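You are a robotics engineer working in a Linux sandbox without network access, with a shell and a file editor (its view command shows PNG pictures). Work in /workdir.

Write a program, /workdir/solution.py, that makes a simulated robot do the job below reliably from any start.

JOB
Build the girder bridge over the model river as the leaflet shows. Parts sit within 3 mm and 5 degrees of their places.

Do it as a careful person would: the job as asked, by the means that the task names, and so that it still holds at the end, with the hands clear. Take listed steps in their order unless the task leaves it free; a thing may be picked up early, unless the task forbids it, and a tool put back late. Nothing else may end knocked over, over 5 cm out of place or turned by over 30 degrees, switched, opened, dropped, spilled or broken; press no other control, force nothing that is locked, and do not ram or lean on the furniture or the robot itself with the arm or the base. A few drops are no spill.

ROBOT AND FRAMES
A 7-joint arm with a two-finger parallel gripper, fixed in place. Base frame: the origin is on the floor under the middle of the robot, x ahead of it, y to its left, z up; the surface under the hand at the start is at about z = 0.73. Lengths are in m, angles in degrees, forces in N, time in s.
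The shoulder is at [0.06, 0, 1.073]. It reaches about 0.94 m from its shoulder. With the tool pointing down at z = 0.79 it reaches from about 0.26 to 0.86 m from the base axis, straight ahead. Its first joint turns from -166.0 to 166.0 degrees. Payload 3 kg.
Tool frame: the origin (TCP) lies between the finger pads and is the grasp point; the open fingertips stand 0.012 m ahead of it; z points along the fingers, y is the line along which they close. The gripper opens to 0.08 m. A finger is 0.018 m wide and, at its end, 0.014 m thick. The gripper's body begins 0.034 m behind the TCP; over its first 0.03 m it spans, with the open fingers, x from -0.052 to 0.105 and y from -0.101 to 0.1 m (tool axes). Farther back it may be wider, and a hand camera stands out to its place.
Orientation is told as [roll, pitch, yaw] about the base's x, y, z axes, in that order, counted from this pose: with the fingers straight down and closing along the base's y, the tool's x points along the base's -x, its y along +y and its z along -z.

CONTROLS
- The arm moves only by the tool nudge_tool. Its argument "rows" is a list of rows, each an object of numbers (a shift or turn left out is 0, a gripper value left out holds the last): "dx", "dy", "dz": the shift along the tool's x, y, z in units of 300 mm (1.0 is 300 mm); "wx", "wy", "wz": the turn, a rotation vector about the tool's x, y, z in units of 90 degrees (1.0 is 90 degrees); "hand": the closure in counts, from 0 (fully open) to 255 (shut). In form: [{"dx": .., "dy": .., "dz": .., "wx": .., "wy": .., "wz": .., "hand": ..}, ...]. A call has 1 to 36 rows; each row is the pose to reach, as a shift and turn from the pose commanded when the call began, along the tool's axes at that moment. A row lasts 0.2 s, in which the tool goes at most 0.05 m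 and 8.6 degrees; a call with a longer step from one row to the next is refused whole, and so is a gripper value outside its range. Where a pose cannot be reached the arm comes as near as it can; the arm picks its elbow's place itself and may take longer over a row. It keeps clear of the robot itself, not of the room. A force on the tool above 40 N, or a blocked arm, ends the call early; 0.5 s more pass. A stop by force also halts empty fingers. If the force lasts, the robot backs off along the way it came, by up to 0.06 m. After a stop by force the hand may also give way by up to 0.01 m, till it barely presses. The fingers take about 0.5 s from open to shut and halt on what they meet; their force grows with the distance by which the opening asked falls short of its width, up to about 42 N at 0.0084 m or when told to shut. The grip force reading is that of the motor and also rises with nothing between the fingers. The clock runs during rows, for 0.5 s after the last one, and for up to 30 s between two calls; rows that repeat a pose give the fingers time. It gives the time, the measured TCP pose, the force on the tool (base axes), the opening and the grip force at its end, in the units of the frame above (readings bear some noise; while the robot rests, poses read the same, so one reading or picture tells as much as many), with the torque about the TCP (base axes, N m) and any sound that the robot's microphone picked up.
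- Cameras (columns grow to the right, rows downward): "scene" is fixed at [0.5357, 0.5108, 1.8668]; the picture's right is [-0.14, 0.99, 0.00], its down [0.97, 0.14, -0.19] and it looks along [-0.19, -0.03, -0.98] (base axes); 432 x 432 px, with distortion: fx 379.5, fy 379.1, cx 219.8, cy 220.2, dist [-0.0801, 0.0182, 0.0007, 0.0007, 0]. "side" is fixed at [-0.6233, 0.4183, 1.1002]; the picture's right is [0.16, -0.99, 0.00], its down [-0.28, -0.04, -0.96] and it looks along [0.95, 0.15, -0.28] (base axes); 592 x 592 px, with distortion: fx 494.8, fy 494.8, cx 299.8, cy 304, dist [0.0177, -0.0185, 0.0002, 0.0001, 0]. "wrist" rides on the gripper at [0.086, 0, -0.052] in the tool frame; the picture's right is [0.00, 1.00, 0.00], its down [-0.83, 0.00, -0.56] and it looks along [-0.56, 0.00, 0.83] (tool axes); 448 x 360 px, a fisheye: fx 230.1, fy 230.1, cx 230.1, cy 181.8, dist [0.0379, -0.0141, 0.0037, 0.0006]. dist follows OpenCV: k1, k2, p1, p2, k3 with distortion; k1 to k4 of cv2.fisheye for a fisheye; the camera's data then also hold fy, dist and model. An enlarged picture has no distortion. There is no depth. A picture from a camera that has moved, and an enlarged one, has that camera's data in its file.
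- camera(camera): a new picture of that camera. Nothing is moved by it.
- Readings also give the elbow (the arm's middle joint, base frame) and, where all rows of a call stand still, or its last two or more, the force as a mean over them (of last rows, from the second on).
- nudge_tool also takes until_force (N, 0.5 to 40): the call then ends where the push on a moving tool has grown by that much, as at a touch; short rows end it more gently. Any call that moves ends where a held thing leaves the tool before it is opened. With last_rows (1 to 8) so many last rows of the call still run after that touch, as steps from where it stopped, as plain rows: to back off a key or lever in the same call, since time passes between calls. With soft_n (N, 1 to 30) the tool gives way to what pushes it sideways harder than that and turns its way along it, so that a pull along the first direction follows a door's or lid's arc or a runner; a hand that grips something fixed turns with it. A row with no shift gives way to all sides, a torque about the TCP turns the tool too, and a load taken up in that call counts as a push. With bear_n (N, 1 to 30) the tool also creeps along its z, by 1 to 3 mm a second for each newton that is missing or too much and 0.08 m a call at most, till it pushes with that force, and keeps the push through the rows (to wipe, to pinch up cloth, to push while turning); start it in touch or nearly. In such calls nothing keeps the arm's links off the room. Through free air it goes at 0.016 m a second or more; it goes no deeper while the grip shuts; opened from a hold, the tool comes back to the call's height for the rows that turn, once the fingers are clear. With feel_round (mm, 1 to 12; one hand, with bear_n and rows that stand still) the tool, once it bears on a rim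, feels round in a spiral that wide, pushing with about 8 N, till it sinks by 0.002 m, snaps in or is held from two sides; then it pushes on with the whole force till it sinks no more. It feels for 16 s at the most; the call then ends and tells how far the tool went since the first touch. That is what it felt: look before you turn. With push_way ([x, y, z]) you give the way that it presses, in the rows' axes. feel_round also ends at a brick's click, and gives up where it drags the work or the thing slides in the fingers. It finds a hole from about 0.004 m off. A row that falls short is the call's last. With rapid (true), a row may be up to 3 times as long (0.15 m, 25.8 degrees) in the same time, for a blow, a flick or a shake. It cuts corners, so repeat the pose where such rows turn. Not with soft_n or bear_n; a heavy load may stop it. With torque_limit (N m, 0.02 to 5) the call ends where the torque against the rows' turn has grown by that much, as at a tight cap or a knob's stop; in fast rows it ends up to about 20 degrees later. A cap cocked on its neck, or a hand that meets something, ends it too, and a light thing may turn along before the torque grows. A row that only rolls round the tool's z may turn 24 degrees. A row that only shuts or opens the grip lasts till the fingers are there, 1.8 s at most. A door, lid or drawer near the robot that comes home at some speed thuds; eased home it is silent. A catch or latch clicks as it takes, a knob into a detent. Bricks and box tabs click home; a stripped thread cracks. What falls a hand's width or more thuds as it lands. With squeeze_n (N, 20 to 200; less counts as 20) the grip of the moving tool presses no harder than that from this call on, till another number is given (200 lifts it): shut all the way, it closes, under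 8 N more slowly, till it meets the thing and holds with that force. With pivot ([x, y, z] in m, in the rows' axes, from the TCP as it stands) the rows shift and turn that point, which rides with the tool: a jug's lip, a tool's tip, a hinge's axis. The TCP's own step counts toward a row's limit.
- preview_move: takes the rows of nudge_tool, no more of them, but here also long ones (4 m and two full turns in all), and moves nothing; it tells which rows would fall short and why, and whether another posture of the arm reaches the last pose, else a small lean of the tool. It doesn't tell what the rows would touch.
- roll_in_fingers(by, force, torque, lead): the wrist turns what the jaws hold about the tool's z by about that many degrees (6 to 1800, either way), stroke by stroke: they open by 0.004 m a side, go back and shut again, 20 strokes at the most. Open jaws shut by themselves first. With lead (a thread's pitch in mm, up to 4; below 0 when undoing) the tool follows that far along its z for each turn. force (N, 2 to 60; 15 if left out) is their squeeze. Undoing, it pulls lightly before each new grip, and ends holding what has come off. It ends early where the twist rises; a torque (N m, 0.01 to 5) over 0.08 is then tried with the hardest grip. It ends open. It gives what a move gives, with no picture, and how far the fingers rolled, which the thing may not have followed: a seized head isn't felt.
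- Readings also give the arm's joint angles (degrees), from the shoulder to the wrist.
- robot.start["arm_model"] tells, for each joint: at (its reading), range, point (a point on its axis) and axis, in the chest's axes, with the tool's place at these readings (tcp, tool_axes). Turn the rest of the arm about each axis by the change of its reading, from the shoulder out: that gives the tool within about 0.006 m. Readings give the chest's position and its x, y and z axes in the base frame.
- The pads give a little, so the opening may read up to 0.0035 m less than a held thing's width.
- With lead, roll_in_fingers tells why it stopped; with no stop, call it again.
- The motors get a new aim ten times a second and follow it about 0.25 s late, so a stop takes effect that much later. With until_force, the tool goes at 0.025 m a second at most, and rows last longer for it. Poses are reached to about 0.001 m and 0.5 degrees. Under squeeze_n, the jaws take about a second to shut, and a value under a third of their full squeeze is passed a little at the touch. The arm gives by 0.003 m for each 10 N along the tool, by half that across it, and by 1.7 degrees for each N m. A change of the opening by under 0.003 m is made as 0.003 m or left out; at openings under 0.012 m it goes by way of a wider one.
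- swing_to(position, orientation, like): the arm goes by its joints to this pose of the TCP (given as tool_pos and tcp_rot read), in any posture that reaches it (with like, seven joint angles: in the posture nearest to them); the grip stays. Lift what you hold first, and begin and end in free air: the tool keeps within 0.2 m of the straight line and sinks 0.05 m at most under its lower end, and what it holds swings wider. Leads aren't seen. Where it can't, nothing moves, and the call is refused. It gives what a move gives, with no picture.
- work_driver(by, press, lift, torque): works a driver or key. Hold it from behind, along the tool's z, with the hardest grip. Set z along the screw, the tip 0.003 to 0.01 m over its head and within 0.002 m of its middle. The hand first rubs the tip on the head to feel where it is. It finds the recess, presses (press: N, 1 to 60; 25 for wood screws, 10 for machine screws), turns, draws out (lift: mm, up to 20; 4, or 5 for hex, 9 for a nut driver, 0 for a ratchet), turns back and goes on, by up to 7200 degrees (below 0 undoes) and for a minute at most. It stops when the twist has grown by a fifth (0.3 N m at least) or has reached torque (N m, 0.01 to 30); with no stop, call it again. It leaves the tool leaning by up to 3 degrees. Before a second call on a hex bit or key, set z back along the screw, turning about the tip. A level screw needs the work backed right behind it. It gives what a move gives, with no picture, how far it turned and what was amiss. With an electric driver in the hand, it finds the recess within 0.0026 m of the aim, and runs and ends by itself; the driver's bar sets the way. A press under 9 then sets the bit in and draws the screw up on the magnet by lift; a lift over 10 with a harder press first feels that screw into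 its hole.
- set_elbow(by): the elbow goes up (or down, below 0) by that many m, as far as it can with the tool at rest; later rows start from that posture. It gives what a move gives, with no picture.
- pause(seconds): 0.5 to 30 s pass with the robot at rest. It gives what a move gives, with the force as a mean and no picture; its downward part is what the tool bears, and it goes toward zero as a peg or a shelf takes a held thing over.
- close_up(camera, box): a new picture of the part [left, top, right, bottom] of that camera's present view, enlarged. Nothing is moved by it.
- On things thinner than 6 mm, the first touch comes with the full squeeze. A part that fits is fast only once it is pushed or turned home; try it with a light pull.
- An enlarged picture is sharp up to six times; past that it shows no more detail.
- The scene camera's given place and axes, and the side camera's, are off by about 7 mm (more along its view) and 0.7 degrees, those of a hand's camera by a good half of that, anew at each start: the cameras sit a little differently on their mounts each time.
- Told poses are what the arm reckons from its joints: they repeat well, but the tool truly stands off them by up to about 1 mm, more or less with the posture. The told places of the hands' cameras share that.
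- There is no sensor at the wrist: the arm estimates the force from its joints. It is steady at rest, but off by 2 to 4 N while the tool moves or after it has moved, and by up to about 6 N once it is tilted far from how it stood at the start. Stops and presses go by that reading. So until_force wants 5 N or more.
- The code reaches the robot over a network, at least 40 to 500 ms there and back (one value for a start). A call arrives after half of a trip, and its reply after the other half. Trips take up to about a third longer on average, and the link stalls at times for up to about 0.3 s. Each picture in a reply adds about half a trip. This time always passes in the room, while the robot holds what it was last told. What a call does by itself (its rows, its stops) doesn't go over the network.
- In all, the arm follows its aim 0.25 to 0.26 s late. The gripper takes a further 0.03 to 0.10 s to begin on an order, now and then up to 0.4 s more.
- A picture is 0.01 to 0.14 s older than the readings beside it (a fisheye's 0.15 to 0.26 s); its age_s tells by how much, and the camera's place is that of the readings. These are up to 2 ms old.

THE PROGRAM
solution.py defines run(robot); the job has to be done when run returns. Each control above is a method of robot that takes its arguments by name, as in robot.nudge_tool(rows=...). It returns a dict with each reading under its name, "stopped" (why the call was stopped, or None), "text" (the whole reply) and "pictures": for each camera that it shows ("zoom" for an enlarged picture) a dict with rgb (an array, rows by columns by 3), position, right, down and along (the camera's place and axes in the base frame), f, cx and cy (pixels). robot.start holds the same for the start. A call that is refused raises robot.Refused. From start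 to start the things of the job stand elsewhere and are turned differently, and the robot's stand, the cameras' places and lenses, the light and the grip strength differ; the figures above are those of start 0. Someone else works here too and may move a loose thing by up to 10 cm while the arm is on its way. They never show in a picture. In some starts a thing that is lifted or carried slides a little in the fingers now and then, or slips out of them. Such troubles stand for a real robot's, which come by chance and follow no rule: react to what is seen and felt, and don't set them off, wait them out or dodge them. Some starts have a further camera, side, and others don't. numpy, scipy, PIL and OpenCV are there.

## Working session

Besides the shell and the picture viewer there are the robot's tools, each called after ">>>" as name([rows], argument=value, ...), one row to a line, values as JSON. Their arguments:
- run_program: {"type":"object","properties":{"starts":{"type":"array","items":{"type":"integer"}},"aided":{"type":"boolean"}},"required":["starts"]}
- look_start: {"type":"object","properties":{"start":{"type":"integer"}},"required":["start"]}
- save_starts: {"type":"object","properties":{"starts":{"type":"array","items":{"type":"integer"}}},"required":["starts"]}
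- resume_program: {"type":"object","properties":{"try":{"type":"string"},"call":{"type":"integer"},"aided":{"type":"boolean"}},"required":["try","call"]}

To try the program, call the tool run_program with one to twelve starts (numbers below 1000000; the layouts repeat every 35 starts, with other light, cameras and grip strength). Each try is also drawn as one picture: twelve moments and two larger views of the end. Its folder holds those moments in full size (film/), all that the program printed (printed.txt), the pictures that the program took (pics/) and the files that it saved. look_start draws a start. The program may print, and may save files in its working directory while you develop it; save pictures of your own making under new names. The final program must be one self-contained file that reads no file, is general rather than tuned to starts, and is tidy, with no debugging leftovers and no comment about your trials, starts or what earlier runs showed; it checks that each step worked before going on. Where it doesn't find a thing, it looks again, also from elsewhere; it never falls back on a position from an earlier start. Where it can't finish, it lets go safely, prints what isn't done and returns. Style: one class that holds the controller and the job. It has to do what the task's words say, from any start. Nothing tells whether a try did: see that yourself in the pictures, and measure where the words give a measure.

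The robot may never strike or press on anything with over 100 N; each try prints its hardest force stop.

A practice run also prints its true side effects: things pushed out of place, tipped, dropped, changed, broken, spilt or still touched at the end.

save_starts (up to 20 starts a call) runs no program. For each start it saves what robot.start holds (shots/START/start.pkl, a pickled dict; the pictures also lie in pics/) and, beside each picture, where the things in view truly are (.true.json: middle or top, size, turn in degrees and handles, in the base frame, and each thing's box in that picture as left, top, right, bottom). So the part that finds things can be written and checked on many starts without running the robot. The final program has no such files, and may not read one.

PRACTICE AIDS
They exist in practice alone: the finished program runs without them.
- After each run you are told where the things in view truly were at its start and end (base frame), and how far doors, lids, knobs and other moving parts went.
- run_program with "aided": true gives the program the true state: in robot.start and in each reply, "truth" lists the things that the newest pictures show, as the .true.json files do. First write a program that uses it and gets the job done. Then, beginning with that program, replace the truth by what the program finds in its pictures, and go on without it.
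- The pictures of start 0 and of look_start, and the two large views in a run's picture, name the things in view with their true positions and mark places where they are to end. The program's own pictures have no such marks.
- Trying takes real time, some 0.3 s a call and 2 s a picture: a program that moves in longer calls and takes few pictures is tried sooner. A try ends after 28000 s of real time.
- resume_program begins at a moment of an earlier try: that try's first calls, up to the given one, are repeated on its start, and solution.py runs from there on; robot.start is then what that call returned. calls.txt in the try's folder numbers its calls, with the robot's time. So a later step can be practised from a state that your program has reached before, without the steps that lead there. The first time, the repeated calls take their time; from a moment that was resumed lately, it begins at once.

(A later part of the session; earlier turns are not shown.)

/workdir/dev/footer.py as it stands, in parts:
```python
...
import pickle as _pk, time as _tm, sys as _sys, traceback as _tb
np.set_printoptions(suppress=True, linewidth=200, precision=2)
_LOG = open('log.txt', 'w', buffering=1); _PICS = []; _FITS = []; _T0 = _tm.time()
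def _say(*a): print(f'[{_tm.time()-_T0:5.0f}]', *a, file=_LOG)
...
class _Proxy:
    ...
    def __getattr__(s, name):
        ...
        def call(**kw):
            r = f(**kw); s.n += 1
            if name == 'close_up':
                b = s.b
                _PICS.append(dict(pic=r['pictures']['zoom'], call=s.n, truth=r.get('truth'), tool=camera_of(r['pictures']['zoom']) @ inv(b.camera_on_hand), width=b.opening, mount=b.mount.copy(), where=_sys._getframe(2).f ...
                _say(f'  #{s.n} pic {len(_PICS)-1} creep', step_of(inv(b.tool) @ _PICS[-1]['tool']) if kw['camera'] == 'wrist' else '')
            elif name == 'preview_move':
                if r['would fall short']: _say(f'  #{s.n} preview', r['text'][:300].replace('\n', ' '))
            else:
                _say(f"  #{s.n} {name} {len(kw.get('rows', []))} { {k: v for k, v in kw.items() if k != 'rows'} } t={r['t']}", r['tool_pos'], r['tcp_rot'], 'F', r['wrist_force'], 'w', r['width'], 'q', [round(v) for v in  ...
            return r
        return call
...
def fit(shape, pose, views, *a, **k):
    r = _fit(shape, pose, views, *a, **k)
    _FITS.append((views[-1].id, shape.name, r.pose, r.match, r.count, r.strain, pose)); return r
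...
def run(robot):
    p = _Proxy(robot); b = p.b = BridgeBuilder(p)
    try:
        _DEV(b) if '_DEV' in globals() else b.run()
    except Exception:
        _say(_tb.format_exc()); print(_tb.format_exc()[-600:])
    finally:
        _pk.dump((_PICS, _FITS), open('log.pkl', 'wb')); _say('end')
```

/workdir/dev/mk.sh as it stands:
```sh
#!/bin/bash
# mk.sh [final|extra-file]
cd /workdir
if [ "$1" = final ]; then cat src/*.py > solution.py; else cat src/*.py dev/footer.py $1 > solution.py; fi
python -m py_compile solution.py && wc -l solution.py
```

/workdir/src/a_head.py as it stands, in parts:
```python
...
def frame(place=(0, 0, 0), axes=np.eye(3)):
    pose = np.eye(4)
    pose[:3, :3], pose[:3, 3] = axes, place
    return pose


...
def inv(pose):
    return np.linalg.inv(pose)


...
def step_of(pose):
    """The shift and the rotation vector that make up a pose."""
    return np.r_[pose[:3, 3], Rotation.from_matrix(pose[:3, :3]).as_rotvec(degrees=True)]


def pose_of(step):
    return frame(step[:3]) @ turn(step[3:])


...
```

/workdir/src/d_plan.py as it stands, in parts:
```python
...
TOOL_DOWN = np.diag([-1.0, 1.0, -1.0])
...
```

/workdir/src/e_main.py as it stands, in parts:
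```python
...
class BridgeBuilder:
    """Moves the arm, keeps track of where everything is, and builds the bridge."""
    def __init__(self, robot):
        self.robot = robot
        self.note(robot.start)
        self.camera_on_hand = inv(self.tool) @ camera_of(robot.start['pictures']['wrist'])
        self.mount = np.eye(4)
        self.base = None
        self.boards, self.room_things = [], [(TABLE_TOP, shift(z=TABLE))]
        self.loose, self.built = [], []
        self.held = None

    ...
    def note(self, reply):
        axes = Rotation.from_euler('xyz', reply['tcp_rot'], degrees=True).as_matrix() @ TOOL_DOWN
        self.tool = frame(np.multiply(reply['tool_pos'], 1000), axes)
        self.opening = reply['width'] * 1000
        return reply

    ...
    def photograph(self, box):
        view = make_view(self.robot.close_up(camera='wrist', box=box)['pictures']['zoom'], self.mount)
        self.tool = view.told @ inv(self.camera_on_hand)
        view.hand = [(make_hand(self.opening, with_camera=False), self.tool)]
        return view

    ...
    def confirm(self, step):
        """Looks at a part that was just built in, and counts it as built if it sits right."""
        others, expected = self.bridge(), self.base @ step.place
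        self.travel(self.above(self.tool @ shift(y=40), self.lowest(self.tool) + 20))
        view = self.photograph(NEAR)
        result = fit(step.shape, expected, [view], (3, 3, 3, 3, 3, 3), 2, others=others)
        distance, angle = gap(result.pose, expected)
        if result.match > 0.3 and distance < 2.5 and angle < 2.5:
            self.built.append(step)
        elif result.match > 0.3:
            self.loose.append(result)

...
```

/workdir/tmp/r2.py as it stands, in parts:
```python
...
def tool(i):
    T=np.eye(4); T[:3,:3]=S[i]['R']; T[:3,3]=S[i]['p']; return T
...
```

>>> run_program(starts=[1], aided=true)

```text
start 1: the program ran to its end; ended at 36 s after 17 calls; force stops 0; side effects: none; picture: runs/010_start1/film.png
truly, at the start (base frame, m): river base middle [0.442, 0.447, 0.742], turned -138.0 degrees; stone pier middle [0.218, 0.664, 0.765], turned 135.0 degrees; pier cap middle [0.141, 0.592, 0.746], turned -46.0 degrees; plate girder middle [0.315, 0.72, 0.757], turned -46.0 degrees; cross beam middle [0.155, 0.746, 0.747], turned 24.0 degrees; cross beam middle [0.248, 0.527, 0.748], turned -19.0 degrees; bridge railing middle [0.285, 0.691, 0.758], turned -46.0 degrees; stone pier middle [0.631, 0.039, 0.765], turned 170.0 degrees; pier cap middle [0.609, 0.128, 0.746], turned -48.0 degrees; plate girder middle [0.749, 0.292, 0.757], turned -48.0 degrees; cross beam middle [0.528, 0.252, 0.748], turned -171.0 degrees; cross beam middle [0.457, 0.215, 0.746], turned -105.0 degrees; bridge railing middle [0.718, 0.264, 0.758], turned -48.0 degrees; track deck middle [0.669, 0.221, 0.747], turned -48.0 degrees; bridge parts board middle [0.232, 0.639, 0.743], turned -46.0 degrees
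truly, at the end (base frame, m): river base middle [0.442, 0.447, 0.742], turned -138.0 degrees; stone pier middle [0.218, 0.664, 0.765], turned 135.0 degrees; pier cap middle [0.141, 0.592, 0.746], turned -46.0 degrees; plate girder middle [0.315, 0.72, 0.757], turned -46.0 degrees; cross beam middle [0.155, 0.746, 0.747], turned 24.0 degrees; cross beam middle [0.248, 0.527, 0.748], turned -19.0 degrees; bridge railing middle [0.285, 0.691, 0.758], turned -46.0 degrees; stone pier middle [0.631, 0.039, 0.765], turned 170.0 degrees; pier cap middle [0.609, 0.128, 0.746], turned -48.0 degrees; plate girder middle [0.749, 0.292, 0.757], turned -48.0 degrees; cross beam middle [0.528, 0.252, 0.748], turned -171.0 degrees; cross beam middle [0.457, 0.215, 0.746], turned -105.0 degrees; bridge railing middle [0.718, 0.264, 0.758], turned -48.0 degrees; track deck middle [0.669, 0.221, 0.747], turned -48.0 degrees; bridge deck board middle [0.663, 0.215, 0.743], turned -48.0 degrees
e 929, in plan_for
    if self.reachable([raised(pick, 80), pick, raised(pick, 120), raised(drop, 50), drop]):
       ~~~~~~~~~~~~~~^^^^^^^^^^^^^^^^^^^^^^^^^^^^^^^^^^^^^^^^^^^^^^^^^^^^^^^^^^^^^^^^^^^^^
  File "solution.py", line 754, in reachable
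    return not self.robot.preview_move(rows=rows_of(self.tool, poses))['would fall short']
               ~~~~~~~~~~~~~~~~~~~~~~~^^^^^^^^^^^^^^^^^^^^^^^^^^^^^^^^
  File "solution.py", line 1120, in call
    if r['would fall short']: _say(f'  #{s.n} preview', r['text'][:300].replace('\n', ' '))
       ~^^^^^^^^^^^^^^^^^^^^
KeyError: 'would fall short'
```

```bash
cd /workdir && cat runs/010_start1/log.txt | cut -c1-220 | head -50; grep -rn "fall short" runs/00*/printed.txt | head -5 | cut -c1-600
```

```text
[    1]   #1 pic 0 creep 
[   10]   #2 nudge_tool 13 {} t=4.9 [0.4345, 0.4293, 1.0727] [0.2, 8.2, 48.9] F [1.0, 2.3, 0.7] w 0.0801 q [40, 9, 9, 106, -1, 74, 1] 
[   11]   #3 pic 1 creep [ 0.23 -0.43 -0.01  0.    0.04  0.04]
[   16]   #4 nudge_tool 10 {} t=8.2 [0.4605, 0.4507, 0.9236] [0.1, 5.8, -0.6] F [2.2, 0.6, 0.5] w 0.0801 q [45, 21, 2, 112, 5, 51, 45] 
[   17]   #5 pic 2 creep [ 0.21 -0.08  0.12 -0.05 -0.   -0.02]
[   23]   #6 nudge_tool 16 {} t=12.2 [0.4364, 0.5367, 0.8991] [-0.1, 31.0, 94.5] F [1.3, 2.1, -1.1] w 0.0801 q [52, 47, 12, 72, -25, 89, -26] 
[   24]   #7 pic 3 creep [ 0.68 -0.6   0.29 -0.13  0.1   0.02]
[   31]   #8 nudge_tool 15 {} t=16.1 [0.4426, 0.4469, 0.923] [-0.1, 1.1, -175.3] F [1.0, 2.1, -1.9] w 0.0801 q [17, 21, 34, 119, -17, 44, -123] 
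[   33]   #9 pic 4 creep [ 0.98 -0.13 -0.05 -0.16  0.06  0.01]
[   33]   mount [-0.11 -2.22 -2.17  0.24 -0.05 -0.14] [442.2 446.8 730.2][-0.   0.1 41.4] m=0.60
[   42]   #10 nudge_tool 20 {} t=21.7 [0.3012, 0.6168, 1.0331] [0.0, 18.3, 38.7] F [-1.8, 1.5, -0.9] w 0.0801 q [53, 35, 19, 74, -2, 89, 32] 
[   45]   #11 nudge_tool 5 {} t=23.3 [0.279, 0.6425, 1.0509] [-0.1, 20.8, 16.0] F [-0.9, 0.0, 0.5] w 0.0801 q [54, 35, 18, 72, 6, 87, 53] 
[   46]   #12 pic 5 creep [ 0.18 -0.35 -0.55 -0.06  0.06  0.04]
[   47]   #13 pic 6 creep [-0.1  -0.11  0.06  0.   -0.   -0.01]
[   61]   #14 nudge_tool 17 {} t=31.6 [0.6921, 0.2147, 1.0478] [0.0, 21.2, -8.7] F [-0.6, 1.0, 0.1] w 0.0801 q [16, 38, 0, 65, 9, 97, 24] 
[   62]   #15 pic 7 creep [ 0.66  0.03 -0.04 -0.04  0.03  0.06]
[   64]   #16 pic 8 creep [ 0.11  0.08  0.05  0.01  0.01 -0.  ]
[   67]   loose girder [316.3 720.3 737.5][ -1.5   0.4 133.9] 0.64
[   67]   loose cross beam [155.9 744.3 735.6][ -0.9   7.6 113.5] 0.72
[   67]   loose cross beam [249.1 527.1 739.4][-3.3  0.6 71.1] 0.64
[   67]   loose cap [140.9 591.  737.2][ 1.   1.8 44.1] 0.49
[   67]   loose railing [285.7 690.5 738.6][ -0.3  -0.3 -46. ] 0
[   67]   loose pier [218.4 664.5 740.9][ 1.5 -1.5 45.2] 0.73
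[   67]   loose track [669.8 219.9 737.5][ -0.    0.1 131.6] 0.62
[   67]   loose girder [750.4 292.1 737.3][ -1.4  -0.  131.6] 0.61
[   67]   loose cross beam [457.2 213.3 736.4][  6.    5.6 165.9] 0.7
[   67]   loose cross beam [527.7 251.  737.6][ 1.6  0.2 99.4] 0.66
[   67]   loose cap [608.6 126.6 738.2][-4.1  1.3 41.6] 0.59
[   67]   loose railing [718.6 264.  738.7][ -0.1  -0.1 -48.4] 0
[   67]   loose pier [632.5  38.6 739.7][-2.   0.9 80.6] 0.61
[   67]   fixed leaflet [619.7 591.9 737.6][ 60.    0.2 -45.4]
[   67]   fixed wall [858.9  21.6 729.7][   0.     0.  -134.4]
[   67]   fixed board [231.8 638.4 729.6][ -0.  -0. -46.]
[   67]   fixed board [662.4 214.  729.6][  0.   -0.  -48.4]
[   67] == complete pier 0
[   72] Traceback (most recent call last):
  File "solution.py", line 1159, in run
    _DEV(b) if '_DEV' in globals() else b.run()
                                        ~~~~~^^
  File "solution.py", line 1088, in run
    self.complete(step)
    ~~~~~~~~~~~~~^^^^^^
  File "solution.py", line 1138, in g
    r = f(b, *a, **k)
  File "solution.py", line 1071, in complete
    plan = self.pick(part, step)
  File "solution.py", line 1138, in g
    r = f(b, *a, **k)
  File "solution.py", line 950, in pick
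    plan, expected = self.plan_for(part, step), part.pose
runs/004_start1/printed.txt:45:would fall short: row 2 (row 2: the arm is stretched; short by 0.313 m and 0.0 degrees; no clear posture reaches the last pose from here) ['stopped', 'text', 'would fall short', 'truth', 'pictures']
```

```bash
cd /workdir && sed -i "s/return not self.robot.preview_move(rows=rows_of(self.tool, poses))\['would fall short'\]/return not self.robot.preview_move(rows=rows_of(self.tool, poses)).get('would fall short')/" src/e_main.py && sed -i "s/if r\['would fall short'\]/if r.get('would fall short')/" dev/footer.py && dev/mk.sh
```

```text
1163 solution.py
```

>>> run_program(starts=[1], aided=true)

```text
start 1: the program ran to its end; ended at 246 s after 204 calls; force stops 0; side effects: none; picture: runs/011_start1/film.png
truly, at the start (base frame, m): river base middle [0.442, 0.447, 0.742], turned -138.0 degrees; stone pier middle [0.218, 0.664, 0.765], turned 135.0 degrees; pier cap middle [0.141, 0.592, 0.746], turned -46.0 degrees; plate girder middle [0.315, 0.72, 0.757], turned -46.0 degrees; cross beam middle [0.155, 0.746, 0.747], turned 24.0 degrees; cross beam middle [0.248, 0.527, 0.748], turned -19.0 degrees; bridge railing middle [0.285, 0.691, 0.758], turned -46.0 degrees; stone pier middle [0.631, 0.039, 0.765], turned 170.0 degrees; pier cap middle [0.609, 0.128, 0.746], turned -48.0 degrees; plate girder middle [0.749, 0.292, 0.757], turned -48.0 degrees; cross beam middle [0.528, 0.252, 0.748], turned -171.0 degrees; cross beam middle [0.457, 0.215, 0.746], turned -105.0 degrees; bridge railing middle [0.718, 0.264, 0.758], turned -48.0 degrees; track deck middle [0.669, 0.221, 0.747], turned -48.0 degrees; bridge parts board middle [0.232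, 0.639, 0.743], turned -46.0 degrees
truly, at the end (base frame, m): river base middle [0.442, 0.447, 0.742], turned -138.0 degrees; stone pier middle [0.379, 0.391, 0.773], turned -139.0 degrees; pier cap middle [0.379, 0.391, 0.8], turned -139.0 degrees; plate girder middle [0.315, 0.72, 0.757], turned -46.0 degrees; cross beam middle [0.155, 0.746, 0.747], turned 24.0 degrees; cross beam middle [0.248, 0.527, 0.748], turned -19.0 degrees; bridge railing middle [0.285, 0.691, 0.758], turned -46.0 degrees; stone pier middle [0.506, 0.503, 0.773], turned -139.0 degrees; pier cap middle [0.506, 0.503, 0.8], turned 42.0 degrees; plate girder middle [0.749, 0.292, 0.757], turned -48.0 degrees; cross beam middle [0.528, 0.252, 0.748], turned -171.0 degrees; cross beam middle [0.457, 0.215, 0.746], turned -105.0 degrees; bridge railing middle [0.718, 0.264, 0.758], turned -48.0 degrees; track deck middle [0.669, 0.221, 0.747], turned -48.0 degrees; bridge leaflet middle [0.689, 0.663, 0.863], turned -46.0 degrees; bridge parts board middle [0.232, 0.639, 0.743], turned -46.0 degrees
Stopped: the cap could not be built in. Not built in: cap, girder, girder, cross beam, cross beam, cross beam, cross beam, track, railing, railing
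```

```bash
cd /workdir && sed -n '33,175p' runs/011_start1/log.txt | cut -c1-200
```

```text
[   70]   fixed board [231.7 638.4 729.6][ -0.  -0. -46.]
[   70]   fixed board [662.5 214.4 729.7][  0.   -0.  -48.5]
[   70] == complete pier 0
[   76]   plan 0.23 grasp [ 0.  0. 38.][180.   0. 180.] open 46.0 direct
[   84]   #18 nudge_tool 20 {} t=41.5 [0.2224, 0.6639, 0.816] [1.3, -3.0, 45.0] F [1.0, 0.7, -1.1] w 0.0458 q [64, 43, 14, 98, -16, 38, 41] 
[   85]   #19 pic 9 creep [ 0.15 -0.25 -0.02 -0.03  0.05  0.06]
[   85]   locate pier True [-1.48 -0.45 -1.77 -1.44  2.84 -0.07] [218.5 664.  739. ][-0.  -0.3 45.1] m=0.69 n=162
[   88]   #20 nudge_tool 2 {} t=42.7 [0.2187, 0.664, 0.817] [-0.1, -0.6, 45.0] F [2.0, 1.6, -0.2] w 0.0458 q [64, 43, 14, 95, -15, 43, 40] 
[   91]   #21 nudge_tool 4 {'until_force': 7.0} t=44.9 [0.2181, 0.6633, 0.7774] [0.1, 0.0, 45.0] F [1.3, 0.6, 1.4] w 0.0458 q [65, 48, 14, 94, -15, 40, 41] 
[   95]   #22 nudge_tool 2 {'squeeze_n': 40} t=46.1 [0.218, 0.6632, 0.7775] [0.1, 0.0, 44.9] F [0.9, 1.5, 1.5] w 0.0318 q [65, 48, 14, 94, -15, 40, 41] 
[  103]   #23 nudge_tool 5 {} t=47.7 [0.2184, 0.6639, 0.8274] [0.1, 0.0, 44.9] F [0.6, 1.2, -0.9] w 0.0318 q [64, 42, 15, 95, -14, 44, 40] 
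[  115]   #24 nudge_tool 15 {} t=51.3 [0.3795, 0.3903, 0.8084] [0.0, 0.6, 131.3] F [1.9, 1.2, -1.4] w 0.0318 q [21, 24, 27, 135, -27, 26, -61] 
[  116]   #25 pic 10 creep [ 0.86 -0.38 -0.05 -0.07  0.03  0.06]
[  116]   hold [-0.23  0.42  0.25  0.17  0.35  0.01] m=0.68 n=153
[  116]   base [-0.18  0.42  0.11 -0.03 -0.03 -0.13] z=730.4 m=0.62 n=228
[  121]   #26 nudge_tool 2 {'until_force': 7.0} t=52.6 [0.3781, 0.3911, 0.7971] [-0.2, 0.1, 131.8] F [1.7, 0.8, 0.2] w 0.0318 q [22, 26, 26, 134, -28, 24, -61] 
[  123]   #27 pic 11 creep [ 0.86 -0.53  0.22 -0.13  0.04  0.04]
[  123]   hold [ 0.16  0.   -0.19  0.01 -0.07 -0.02] m=0.68 n=151
[  123]   base [-0.16 -0.17  0.    0.   -0.02  0.05] z=730.4 m=0.61 n=197
[  126]   #28 nudge_tool 2 {} t=53.9 [0.3778, 0.3905, 0.7955] [0.3, -0.1, 131.3] F [3.1, 1.0, -1.6] w 0.0318 q [23, 26, 25, 134, -26, 24, -62] 
[  129]   #29 nudge_tool 2 {'until_force': 7.0} t=54.9 [0.3784, 0.391, 0.7856] [0.3, -0.1, 131.4] F [-1.5, -0.6, 0.7] w 0.0318 q [24, 28, 24, 134, -28, 23, -61] 
[  131]   #30 nudge_tool 2 {} t=56.1 [0.3787, 0.3903, 0.7843] [0.3, -0.2, 131.4] F [0.7, 0.6, -0.3] w 0.0381 q [24, 28, 23, 134, -28, 23, -61] 
[  134]   #31 nudge_tool 5 {} t=57.7 [0.3791, 0.3906, 0.8343] [0.3, -0.2, 131.4] F [1.6, 1.3, -0.6] w 0.0381 q [19, 20, 30, 136, -21, 28, -66] 
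[  136]   #32 nudge_tool 4 {} t=59.1 [0.3487, 0.3642, 0.8543] [0.3, -0.1, 131.5] F [1.3, 2.3, 0.2] w 0.0381 q [15, 12, 34, 144, -15, 27, -70] 
[  137]   #33 pic 12 creep [ 1.26 -0.49  0.03 -0.08  0.06  0.06]
[  137]   confirm pier None [-0.17 -2.15  0.89 -1.78 -0.43 -0.04] [379.7 391.9 746.2][ -1.8  -0.4 131.3] m=0.60 n=189
[  137] == complete pier 1
[  138]   plan 0.02 grasp [ 0.  0. 38.][180.   0. 180.] open 46.0 direct
[  144]   #35 nudge_tool 13 {} t=62.9 [0.6295, 0.0408, 0.8161] [0.3, 0.6, 80.0] F [0.9, 1.2, -0.4] w 0.0458 q [-7, 28, 11, 122, -11, 31, -68] 
[  145]   #36 pic 13 creep [ 0.5  -0.56  0.13  0.01  0.09 -0.04]
[  145]   locate pier True [ 0.12 -0.6  -2.88 -0.44 -1.03  0.07] [631.6  40.1 738.5][-0.2 -0.3 80.1] m=0.66 n=160
[  147]   #37 nudge_tool 2 {} t=64.1 [0.6309, 0.0401, 0.8172] [-0.3, -0.4, 80.0] F [1.4, 0.6, 0.4] w 0.0458 q [-8, 28, 11, 122, -10, 30, -69] 
[  150]   #38 nudge_tool 5 {'until_force': 7.0} t=66.3 [0.632, 0.0405, 0.7765] [-0.3, -0.4, 80.0] F [1.4, -0.4, -0.1] w 0.0458 q [-7, 34, 10, 121, -12, 26, -68] 
[  156]   #39 nudge_tool 2 {'squeeze_n': 40} t=67.5 [0.6319, 0.0408, 0.7766] [-0.3, -0.4, 80.0] F [0.8, -0.2, -0.1] w 0.0318 q [-7, 34, 10, 121, -12, 26, -68] 
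[  162]   #40 nudge_tool 5 {} t=69.1 [0.6314, 0.0403, 0.8268] [-0.3, -0.4, 80.0] F [1.6, 0.2, -2.3] w 0.0318 q [-8, 27, 12, 122, -10, 31, -69] 
[  171]   #41 nudge_tool 14 {} t=72.5 [0.5038, 0.5037, 0.8535] [-0.2, 0.1, 131.6] F [1.8, 0.9, -1.6] w 0.0318 q [25, 40, 27, 98, -24, 47, -69] 
[  172]   #42 pic 14 creep [ 1.18 -0.38 -0.05 -0.1   0.13  0.04]
[  172]   hold [-0.9   0.43 -0.16 -0.18  0.28  0.11] m=0.67 n=153
[  172]   base [ 0.03 -0.35  0.17 -0.01  0.    0.07] z=730.5 m=0.61 n=367
[  179]   #43 nudge_tool 6 {'until_force': 7.0} t=75.7 [0.5042, 0.5038, 0.7963] [-0.3, -0.4, 131.5] F [1.4, 1.9, -1.8] w 0.0318 q [27, 46, 24, 97, -26, 42, -68] 
[  180]   #44 pic 15 creep [ 0.93 -0.77  0.01 -0.13  0.14  0.  ]
[  180]   hold [ 0.21  0.   -0.19 -0.02  0.    0.03] m=0.62 n=151
[  180]   base [ 0.69  0.89 -0.07 -0.03 -0.03  0.01] z=730.5 m=0.58 n=187
[  184]   #45 nudge_tool 2 {} t=77.0 [0.5053, 0.5043, 0.7951] [-0.3, -0.4, 131.5] F [2.5, 0.8, -1.6] w 0.0318 q [27, 47, 24, 96, -26, 42, -68] 
[  189]   #46 nudge_tool 2 {'until_force': 7.0} t=78.4 [0.5048, 0.5046, 0.7846] [-0.2, -0.4, 131.5] F [0.5, 0.8, 0.1] w 0.0318 q [27, 48, 24, 96, -26, 41, -67] stopped in row 2: the force on the tool 
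[  192]   #47 nudge_tool 2 {} t=79.4 [0.5056, 0.5051, 0.7846] [-0.2, -0.4, 131.5] F [1.4, 0.7, -1.0] w 0.0381 q [27, 48, 24, 96, -26, 42, -68] 
[  195]   #48 nudge_tool 5 {} t=81.0 [0.5058, 0.5049, 0.8349] [-0.2, -0.4, 131.5] F [1.3, 2.4, 0.1] w 0.0381 q [25, 43, 26, 97, -24, 46, -69] 
[  198]   #49 nudge_tool 4 {} t=82.4 [0.4759, 0.4782, 0.854] [-0.3, -0.4, 131.5] F [3.0, 1.4, -0.7] w 0.0381 q [22, 35, 28, 108, -23, 42, -68] 
[  199]   #50 pic 16 creep [ 0.99 -0.34 -0.15 -0.16  0.11 -0.03]
[  199]   confirm pier None [-0.06 -1.24  1.08 -1.49 -0.42 -0.01] [506.6 504.7 746.6][ -1.5  -0.3 131.4] m=0.63 n=189
[  199] == complete cap 2
[  200]   plan 1.10 grasp [-28.    0.   13.5][180.   0.   0.] open 52.0 direct
[  205]   #52 nudge_tool 15 {} t=86.6 [0.1197, 0.5706, 0.82] [-1.1, -2.4, -135.7] F [1.2, 1.8, -1.2] w 0.0522 q [36, 41, 47, 118, -42, 41, -113] 
[  206]   #53 pic 17 creep [ 1.02  0.58 -0.15 -0.16  0.03  0.08]
[  206]   locate cap True [ 1.45 -0.44  2.36 -1.33 -1.93 -0.22] [142.  591.5 738.7][-0.6  0.7 43.9] m=0.50 n=349
[  208]   #54 nudge_tool 2 {} t=87.8 [0.1204, 0.5726, 0.8171] [0.4, -1.0, -135.9] F [2.4, 1.7, -1.5] w 0.0522 q [38, 40, 46, 118, -44, 42, -112] 
[  212]   #55 nudge_tool 7 {'until_force': 7.0} t=91.0 [0.1224, 0.5725, 0.7523] [0.6, -0.6, -136.2] F [3.3, 0.5, 0.2] w 0.0522 q [43, 48, 39, 115, -51, 37, -107] 
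[  217]   #56 nudge_tool 2 {'squeeze_n': 40} t=92.2 [0.1224, 0.5725, 0.7524] [0.6, -0.6, -136.2] F [2.4, 0.7, -0.1] w 0.0374 q [43, 48, 39, 115, -51, 37, -107] 
[  222]   #57 nudge_tool 5 {} t=93.8 [0.1219, 0.5727, 0.8023] [0.6, -0.6, -136.2] F [2.3, 0.5, -0.7] w 0.0374 q [39, 42, 44, 117, -46, 41, -110] 
[  230]   #58 nudge_tool 15 {} t=97.4 [0.36, 0.4114, 0.8288] [-0.1, 0.2, 131.4] F [1.4, 0.9, -0.4] w 0.0374 q [20, 22, 31, 134, -25, 28, -60] 
[  231]   #59 pic 18 creep [ 1.1  -0.35  0.14 -0.07  0.09 -0.04]
[  232]   hold [-0.99  0.42  0.45  0.38  0.68 -0.86] m=0.62 n=303
[  232]   base [-0.34 -0.39 -0.15 -0.    0.11 -0.11] z=730.3 m=0.61 n=228
[  235]   #60 nudge_tool 2 {'until_force': 7.0} t=98.7 [0.3595, 0.4116, 0.8187] [0.5, -0.6, 130.6] F [0.6, 0.9, 1.6] w 0.0374 q [20, 24, 31, 134, -25, 28, -59] 
[  236]   #61 pic 19 creep [ 1.01 -0.2  -0.05 -0.15  0.11  0.01]
[  236]   hold [-0.    0.1  -0.01  0.16 -0.02 -0.09] m=0.63 n=306
[  236]   base [-0.62  0.02 -0.09  0.06 -0.04  0.03] z=730.2 m=0.62 n=196
[  239]   #62 nudge_tool 2 {} t=100.0 [0.3602, 0.412, 0.816] [0.5, -0.6, 130.1] F [2.1, 0.0, 0.6] w 0.0374 q [21, 25, 30, 134, -26, 28, -58] 
[  243]   #63 nudge_tool 2 {'until_force': 7.0} t=101.4 [0.3606, 0.4114, 0.8064] [0.6, -0.6, 130.6] F [3.3, 0.9, -0.5] w 0.0374 q [21, 26, 29, 133, -27, 26, -58] stopped in row 2: the force on the too
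[  246]   #64 nudge_tool 2 {} t=102.6 [0.3607, 0.4114, 0.8064] [0.6, -0.6, 130.6] F [2.9, 0.8, -1.3] w 0.0444 q [21, 26, 29, 133, -27, 26, -58] 
[  249]   #65 nudge_tool 5 {} t=104.2 [0.3606, 0.4114, 0.8555] [0.6, -0.6, 130.6] F [2.0, 1.2, -0.3] w 0.0444 q [16, 19, 35, 135, -19, 32, -63] 
[  251]   #66 nudge_tool 4 {} t=105.6 [0.3303, 0.3854, 0.8768] [0.6, -0.6, 130.6] F [3.0, 2.1, -0.9] w 0.0444 q [12, 10, 41, 143, -11, 31, -68] 
[  252]   #67 pic 20 creep [ 1.16 -0.46  0.37 -0.09  0.06  0.05]
[  252]   confirm cap None [-1.24 -1.03  1.17 -1.77 -0.03 -0.33] [379.3 390.4 792.4][ -1.7  -0.  131. ] m=0.49 n=402
[  252] == complete cap 3
[  253]   plan 0.17 grasp [ 0.   0.  13.5][180.   0. 180.] open 52.0 direct
[  259]   #69 nudge_tool 15 {} t=109.8 [0.6072, 0.1277, 0.8175] [-0.3, 1.0, 41.3] F [1.5, 1.4, 0.0] w 0.0522 q [3, 27, 10, 124, -10, 31, -21] 
[  260]   #70 pic 21 creep [ 0.37 -0.57  0.02  0.    0.02 -0.01]
[  260]   locate cap True [ 0.4  -0.05  0.66  0.16 -0.37  0.09] [608.7 127.7 739.1][-0.2  0.6 41.5] m=0.56 n=347
[  262]   #71 nudge_tool 2 {} t=111.0 [0.6084, 0.1294, 0.8175] [-0.5, 0.5, 41.4] F [1.8, 1.0, -0.8] w 0.0522 q [3, 27, 10, 124, -10, 30, -21] 
[  268]   #72 nudge_tool 7 {'until_force': 7.0} t=114.2 [0.6086, 0.1275, 0.7523] [0.1, 0.5, 41.9] F [2.6, 1.8, -1.5] w 0.0522 q [4, 36, 8, 121, -12, 24, -20] 
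[  271]   #73 nudge_tool 2 {'squeeze_n': 40} t=115.3 [0.6085, 0.1276, 0.7523] [0.1, 0.5, 41.9] F [2.9, 1.7, -1.4] w 0.0371 q [4, 36, 8, 121, -12, 24, -20] 
[  275]   #74 nudge_tool 5 {} t=117.0 [0.6084, 0.128, 0.8026] [0.1, 0.5, 41.9] F [1.4, 1.2, -1.4] w 0.0371 q [3, 29, 10, 123, -10, 29, -22] 
[  286]   #75 nudge_tool 15 {} t=120.6 [0.5066, 0.5032, 0.8365] [0.2, -0.2, 130.9] F [0.5, 1.8, 0.6] w 0.0371 q [22, 44, 30, 97, -28, 47, -66] 
[  287]   #76 pic 22 creep [ 1.09 -0.27 -0.03 -0.08  0.05  0.  ]
[  287]   hold [-0.82  0.37  0.69  0.06 -0.38  0.28] m=0.59 n=287
[  287]   base [ 0.52 -0.29  0.3  -0.09 -0.03  0.2 ] z=730.5 m=0.60 n=319
[  291]   #77 nudge_tool 2 {'until_force': 7.0} t=122.2 [0.5063, 0.5032, 0.818] [-0.2, 0.4, 131.9] F [1.7, 1.6, 0.6] w 0.0371 q [23, 45, 29, 97, -29, 45, -66] 
[  292]   #78 pic 23 creep [ 1.02 -0.14  0.1  -0.15  0.06 -0.01]
[  292]   hold [ 0.06 -0.04  0.01  0.09 -0.04  0.1 ] m=0.62 n=275
[  292]   base [-0.08  0.46  0.05 -0.01 -0.01 -0.01] z=730.6 m=0.61 n=268
[  296]   #79 nudge_tool 2 {} t=123.7 [0.5051, 0.5034, 0.8169] [-0.2, 0.4, 131.9] F [2.4, 1.9, 1.0] w 0.0371 q [23, 45, 29, 97, -29, 45, -66] 
[  300]   #80 nudge_tool 2 {'until_force': 7.0} t=124.7 [0.5064, 0.5035, 0.8064] [0.3, 0.2, 132.4] F [2.1, 0.5, 1.7] w 0.0371 q [24, 47, 28, 96, -30, 45, -67] 
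[  302]   #81 nudge_tool 2 {} t=125.7 [0.5067, 0.5026, 0.8054] [0.4, 0.7, 132.4] F [0.2, 1.5, -1.5] w 0.0441 q [24, 47, 28, 96, -30, 45, -66] 
[  305]   #82 nudge_tool 5 {} t=127.3 [0.5062, 0.5032, 0.8554] [0.4, 0.7, 132.4] F [1.3, 2.0, -1.6] w 0.0441 q [22, 42, 30, 97, -27, 50, -68] 
[  308]   #83 nudge_tool 4 {} t=128.7 [0.4773, 0.4763, 0.8754] [0.4, 0.7, 132.4] F [1.1, 1.0, -0.6] w 0.0441 q [19, 34, 33, 107, -26, 47, -67] 
[  309]   #84 pic 24 creep [ 0.87 -0.73  0.27 -0.15  0.08 -0.01]
[  309]   confirm cap None [-1.35 -1.2   1.33 -3.17  0.11 -0.18] [507.  503.4 792.9][ -3.2   0.2 131.4] m=0.56 n=406
[  310]   plan 0.00 grasp [ 0.   0.  13.5][180.   0. 180.] open 52.0 direct
[  312]   #86 nudge_tool 5 {} t=130.6 [0.5045, 0.5031, 0.8197] [-3.1, 0.0, 131.1] F [1.8, 0.4, 0.0] w 0.0522 q [23, 44, 28, 100, -30, 41, -64] 
[  313]   #87 pic 25 creep [ 0.89 -0.35 -0.06 -0.1   0.06 -0.02]
[  313]   locate cap True [ 0.38  0.49 -0.45  3.05  0.08  0.72] [506.4 503.4 792.4][ -0.1   0.3 132.1] m=0.61 n=313
[  315]   #88 nudge_tool 2 {} t=131.8 [0.5055, 0.5033, 0.8171] [-0.4, 0.0, 132.0] F [1.7, 2.5, -0.3] w 0.0522 q [23, 45, 29, 97, -29, 45, -66] 
[  317]   #89 nudge_tool 2 {'until_force': 7.0} t=132.8 [0.5065, 0.5039, 0.806] [-0.2, 0.5, 132.0] F [1.7, 0.8, -0.7] w 0.0522 q [24, 47, 28, 96, -30, 44, -66] 
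[  319]   #90 nudge_tool 2 {'squeeze_n': 40} t=134.0 [0.5064, 0.5038, 0.8059] [-0.3, 0.5, 132.0] F [2.5, 0.9, -0.2] w 0.0371 q [24, 47, 28, 96, -30, 44, -66] 
[  324]   #91 nudge_tool 5 {} t=135.6 [0.5064, 0.5035, 0.856] [-0.3, 0.5, 132.0] F [2.5, 3.2, -0.5] w 0.0371 q [22, 42, 30, 97, -27, 48, -67] 
[  326]   #92 nudge_tool 4 {} t=137.0 [0.505, 0.5032, 0.837] [0.2, 0.4, 132.0] F [1.0, 0.5, 0.0] w 0.0371 q [23, 43, 30, 97, -28, 47, -67] 
[  328]   #93 pic 26 creep [ 0.95 -0.65 -0.13 -0.12  0.05  0.  ]
[  328]   hold [-1.1   0.26 -0.1  -0.14 -0.15  0.18] m=0.62 n=275
[  328]   base [ 0.34 -0.37  0.09  0.01  0.01  0.02] z=730.7 m=0.60 n=331
[  333]   #94 nudge_tool 2 {'until_force': 7.0} t=138.7 [0.5057, 0.5043, 0.8181] [-0.4, 0.0, 131.5] F [2.3, 1.7, -1.2] w 0.0371 q [23, 45, 28, 97, -29, 45, -66] 
[  334]   #95 pic 27 creep [ 0.83 -0.32  0.22 -0.07  0.14 -0.04]
[  334]   hold [ 0.11  0.05 -0.04 -0.11  0.12 -0.12] m=0.64 n=275
[  334]   base [-0.11  0.45 -0.08 -0.03 -0.01 -0.02] z=730.6 m=0.61 n=266
[  337]   #96 nudge_tool 2 {} t=140.1 [0.5048, 0.5039, 0.816] [-0.3, 0.5, 131.5] F [1.1, 0.5, -1.5] w 0.0371 q [24, 45, 28, 97, -29, 45, -66] 
[  340]   #97 nudge_tool 2 {'until_force': 7.0} t=141.1 [0.5062, 0.5032, 0.8056] [-0.3, 0.5, 131.5] F [1.4, 0.2, 0.3] w 0.0371 q [24, 46, 28, 96, -30, 44, -65] 
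[  343]   #98 nudge_tool 2 {} t=142.2 [0.5063, 0.5032, 0.8056] [0.2, 0.4, 131.5] F [1.7, 0.7, 0.0] w 0.0441 q [24, 47, 28, 96, -29, 45, -66] 
[  346]   #99 nudge_tool 5 {} t=143.8 [0.506, 0.5033, 0.8552] [-0.1, 0.4, 131.6] F [2.2, 1.2, -0.9] w 0.0441 q [22, 42, 30, 97, -27, 48, -67] 
[  349]   #100 nudge_tool 4 {} t=145.2 [0.4761, 0.4765, 0.8749] [-0.1, 0.4, 131.5] F [1.4, 2.1, -0.8] w 0.0441 q [19, 34, 32, 108, -25, 46, -67] 
[  350]   #101 pic 28 creep [ 1.2  -0.34 -0.17 -0.14  0.08 -0.04]
[  350]   confirm cap None [-1.86 -0.36  1.78 -3.1   0.29 -0.8 ] [506.8 502.7 793.4][ -3.1   0.4 130.7] m=0.55 n=406
[  350]   plan 0.00 grasp [ 0.   0.  13.5][180.   0. 180.] open 52.0 direct
[  352]   #103 nudge_tool 5 {} t=147.2 [0.5047, 0.5031, 0.8192] [-3.3, 0.4, 131.0] F [1.5, 1.5, 0.5] w 0.0522 q [24, 44, 28, 100, -30, 40, -64] 
[  354]   #104 pic 29 creep [ 0.9   0.14 -0.   -0.07  0.06 -0.01]
[  354]   locate cap True [ 0.88  1.11 -1.27  2.95 -0.05  0.8 ] [505.4 502.7 792. ][ -0.2   0.4 131.5] m=0.61 n=313
[  356]   #105 nudge_tool 2 {} t=148.4 [0.5051, 0.5033, 0.8174] [-0.2, 0.3, 131.4] F [1.9, 1.2, -0.7] w 0.0522 q [24, 45, 28, 97, -29, 45, -66] 
[  358]   #106 nudge_tool 2 {'until_force': 7.0} t=149.5 [0.5051, 0.5029, 0.805] [-0.2, 0.3, 131.4] F [0.6, 2.2, 0.8] w 0.0522 q [24, 46, 28, 97, -30, 44, -66] 
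[  361]   #107 nudge_tool 2 {'squeeze_n': 40} t=150.7 [0.5053, 0.5029, 0.8055] [-0.2, 0.3, 131.4] F [1.4, 1.1, 1.5] w 0.0371 q [24, 46, 28, 97, -30, 44, -66] 
[  364]   #108 nudge_tool 5 {} t=152.3 [0.5047, 0.5025, 0.8553] [-0.2, 0.3, 131.4] F [2.3, -0.3, -0.8] w 0.0371 q [22, 41, 30, 98, -27, 48, -67] 
[  367]   #109 nudge_tool 4 {} t=153.7 [0.5057, 0.5041, 0.8376] [0.2, 0.2, 131.9] F [1.1, 0.5, 0.4] w 0.0371 q [23, 44, 30, 97, -28, 47, -67] 
[  368]   #110 pic 30 creep [ 0.93 -0.51 -0.02 -0.12  0.05 -0.01]
[  368]   hold [-0.9   0.35 -0.35  0.24  0.01 -0.02] m=0.60 n=275
[  368]   base [-0.24 -0.3   0.06  0.04 -0.05 -0.08] z=730.6 m=0.61 n=332
[  372]   #111 nudge_tool 2 {'until_force': 7.0} t=155.4 [0.5048, 0.5042, 0.8178] [0.0, -0.3, 131.4] F [-0.1, 0.9, 0.0] w 0.0371 q [23, 45, 29, 97, -28, 45, -66] 
[  373]   #112 pic 31 creep [ 1.19 -0.58  0.27 -0.09  0.08 -0.03]
[  373]   hold [ 0.08  0.   -0.03  0.17  0.   -0.02] m=0.62 n=275
[  373]   base [ 0.16  0.09 -0.34 -0.03 -0.05 -0.04] z=730.3 m=0.61 n=271
[  376]   #113 nudge_tool 2 {} t=156.8 [0.5053, 0.503, 0.8163] [0.0, -0.3, 131.4] F [1.4, 1.1, -1.5] w 0.0371 q [23, 46, 29, 97, -28, 45, -66] 
[  378]   #114 nudge_tool 2 {'until_force': 7.0} t=157.8 [0.5055, 0.503, 0.8055] [0.2, 0.2, 131.4] F [3.1, 1.4, 0.9] w 0.0371 q [24, 47, 28, 96, -29, 45, -66] 
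[  380]   #115 nudge_tool 2 {} t=159.0 [0.5056, 0.503, 0.8043] [0.2, 0.2, 131.4] F [2.2, 1.5, 0.3] w 0.0441 q [24, 47, 28, 96, -29, 44, -66] 
[  383]   #116 nudge_tool 5 {} t=160.6 [0.5057, 0.504, 0.8546] [0.2, 0.2, 131.4] F [0.4, 0.5, -0.2] w 0.0441 q [22, 42, 30, 97, -27, 49, -67] 
[  385]   #117 nudge_tool 4 {} t=162.0 [0.4762, 0.4773, 0.8747] [0.2, 0.2, 131.4] F [2.2, 2.4, -0.3] w 0.0441 q [19, 34, 32, 108, -25, 46, -67] 
[  386]   #118 pic 32 creep [ 1.06 -0.27 -0.01 -0.08  0.06  0.  ]
```

```bash
cd /workdir && python - <<'EOF'
p='src/e_main.py'; s=open(p).read()
s=s.replace('''        self.robot = robot
        self.note(robot.start)
''','''        self.robot = robot
        self.offset = np.eye(4)
        self.note(robot.start)
''')
s=s.replace('''        self.tool = frame(np.multiply(reply['tool_pos'], 1000), axes)
''','''        self.tool = frame(np.multiply(reply['tool_pos'], 1000), axes) @ self.offset
''')
s=s.replace('''        self.tool = view.told @ inv(self.camera_on_hand)
''','''        reading, self.tool = self.tool @ inv(self.offset), view.told @ inv(self.camera_on_hand)
        self.offset = inv(reading) @ self.tool
''')
s=s.replace("result = fit(step.shape, expected, [view], (3, 3, 3, 3, 3, 3), 2, others=others)","result = fit(step.shape, expected, [view], (2, 2, 2, 0.2, 2, 2), 2, expected, others)")
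open(p,'w').write(s)
p='dev/footer.py'; s=open(p).read()
s=s.replace("""            else:
                _say(f"  #{s.n} {name}""","""            else:
                M = frame(np.multiply(r['tool_pos'], 1000), Rotation.from_euler('xyz', r['tcp_rot'], degrees=True).as_matrix() @ TOOL_DOWN)
                if 'rows' in kw: s.C = s.C @ pose_of(np.array([kw['rows'][-1].get(k, 0) for k in ('dx', 'dy', 'dz', 'wx', 'wy', 'wz')]) * ([300] * 3 + [90] * 3))
                e = step_of(inv(s.C) @ M)
                if r['stopped']: s.C = M
                _say(f"  #{s.n} {name[:5]}""")
s=s.replace("""r['tool_pos'], r['tcp_rot'], 'F', r['wrist_force'], 'w', r['width'], 'q', [round(v) for v in r['joint angles']], r['stopped'] or '')""","""M[:3, 3].round(1), r['tcp_rot'], 'e', e.round(1), 'F', np.round(r['wrist_force']), 'w', round(r['width'] * 1000, 1), 'q3', round(r['joint angles'][2]), (r['stopped'] or '')[:70])""")
s=s.replace("{ {k: v for k, v in kw.items() if k != 'rows'} }","{[k[:5] for k in kw if k != 'rows']}")
s=s.replace("b = p.b = BridgeBuilder(p)","b = p.b = BridgeBuilder(p); p.C = b.tool.copy()")
s=s.replace("np.set_printoptions(suppress=True, linewidth=200, precision=2)","np.set_printoptions(suppress=True, linewidth=200, formatter={'float': lambda v: f'{v:.1f}'.replace('-0.0', '0.0').removesuffix('.0')})")
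open(p,'w').write(s)
EOF
dev/mk.sh
```

```text
1169 solution.py
```

>>> run_program(starts=[1,6], aided=true)

```text
start 1: the program ran to its end; ended at 115 s after 105 calls; force stops 0; side effects: none; picture: runs/012_start1/film.png
truly, at the start (base frame, m): river base middle [0.442, 0.447, 0.742], turned -138.0 degrees; stone pier middle [0.218, 0.664, 0.765], turned 135.0 degrees; pier cap middle [0.141, 0.592, 0.746], turned -46.0 degrees; plate girder middle [0.315, 0.72, 0.757], turned -46.0 degrees; cross beam middle [0.155, 0.746, 0.747], turned 24.0 degrees; cross beam middle [0.248, 0.527, 0.748], turned -19.0 degrees; bridge railing middle [0.285, 0.691, 0.758], turned -46.0 degrees; stone pier middle [0.631, 0.039, 0.765], turned 170.0 degrees; pier cap middle [0.609, 0.128, 0.746], turned -48.0 degrees; plate girder middle [0.749, 0.292, 0.757], turned -48.0 degrees; cross beam middle [0.528, 0.252, 0.748], turned -171.0 degrees; cross beam middle [0.457, 0.215, 0.746], turned -105.0 degrees; bridge railing middle [0.718, 0.264, 0.758], turned -48.0 degrees; track deck middle [0.669, 0.221, 0.747], turned -48.0 degrees; bridge parts board middle [0.232, 0.639, 0.743], turned -46.0 degrees
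truly, at the end (base frame, m): river base middle [0.442, 0.447, 0.742], turned -138.0 degrees; stone pier middle [0.378, 0.391, 0.773], turned -139.0 degrees; pier cap middle [0.141, 0.59, 0.746], turned -46.0 degrees; plate girder middle [0.315, 0.72, 0.757], turned -46.0 degrees; cross beam middle [0.155, 0.746, 0.747], turned 24.0 degrees; cross beam middle [0.248, 0.527, 0.748], turned -19.0 degrees; bridge railing middle [0.285, 0.691, 0.758], turned -46.0 degrees; stone pier middle [0.505, 0.503, 0.773], turned -139.0 degrees; pier cap middle [0.609, 0.128, 0.746], turned -48.0 degrees; plate girder middle [0.749, 0.292, 0.757], turned -48.0 degrees; cross beam middle [0.528, 0.252, 0.748], turned -171.0 degrees; cross beam middle [0.457, 0.215, 0.746], turned -105.0 degrees; bridge railing middle [0.718, 0.264, 0.758], turned -48.0 degrees; track deck middle [0.669, 0.221, 0.747], turned -48.0 degrees; bridge parts board middle [0.232, 0.639, 0.743], turned -46.0 degrees
Trying again: stopped in row 5: the held thing left the tool; the commanded pose is now the measured one.
Trying again: there is no way to grip the cap.
Trying again: there is no way to grip the cap.
Trying again: there is no way to grip the cap.
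Trying again: there is no way to grip the cap.
Trying again: there is no way to grip the cap.
Trying again: there is no way to grip the cap.
Trying again: there is no way to grip the cap.
Stopped: the cap could not be built in. Not built in: cap, cap, girder, girder, cross beam, cross beam, cross beam, cross beam, track, railing, railing

start 6: the program ran to its end; ended at 380 s after 256 calls; force stops 0; side effects: none; picture: runs/012_start6/film.png
truly, at the start (base frame, m): river base middle [0.35, 0.439, 0.742], turned -131.0 degrees; stone pier middle [0.114, 0.496, 0.765], turned 129.0 degrees; pier cap middle [0.051, 0.733, 0.746], turned -134.0 degrees; plate girder middle [0.213, 0.729, 0.757], turned -47.0 degrees; cross beam middle [-0.022, 0.663, 0.748], turned 21.0 degrees; cross beam middle [0.206, 0.581, 0.748], turned -160.0 degrees; bridge railing middle [0.182, 0.701, 0.758], turned -47.0 degrees; stone pier middle [0.547, 0.042, 0.765], turned 34.0 degrees; pier cap middle [0.523, 0.124, 0.746], turned -44.0 degrees; plate girder middle [0.652, 0.297, 0.757], turned -44.0 degrees; cross beam middle [0.478, 0.168, 0.748], turned -44.0 degrees; cross beam middle [0.408, 0.22, 0.748], turned -73.0 degrees; bridge railing middle [0.623, 0.267, 0.758], turned -44.0 degrees; track deck middle [0.578, 0.221, 0.747], turned -44.0 degrees; bridge parts board middle [0.128, 0.65, 0.743], turned -47.0 degrees
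truly, at the end (base frame, m): river base middle [0.35, 0.439, 0.742], turned -131.0 degrees; stone pier middle [0.294, 0.376, 0.773], turned -131.0 degrees; pier cap middle [0.406, 0.504, 0.8], turned -131.0 degrees; plate girder middle [0.328, 0.46, 0.815], turned -131.0 degrees; cross beam middle [0.372, 0.465, 0.831], turned 49.0 degrees; cross beam middle [0.413, 0.512, 0.831], turned -131.0 degrees; bridge railing middle [0.317, 0.47, 0.85], turned -131.0 degrees; stone pier middle [0.405, 0.504, 0.773], turned 49.0 degrees; pier cap middle [0.294, 0.376, 0.8], turned 49.0 degrees; plate girder middle [0.373, 0.421, 0.815], turned -131.0 degrees; cross beam middle [0.329, 0.416, 0.831], turned 49.0 degrees; cross beam middle [0.287, 0.368, 0.831], turned 49.0 degrees; bridge railing middle [0.384, 0.41, 0.85], turned -131.0 degrees; track deck middle [0.35, 0.439, 0.838], turned -131.0 degrees; bridge parts board middle [0.127, 0.649, 0.743], turned -47.0 degrees; bridge leaflet middle [0.673, 0.565, 0.863], turned -49.0 degrees
The bridge is built.
```

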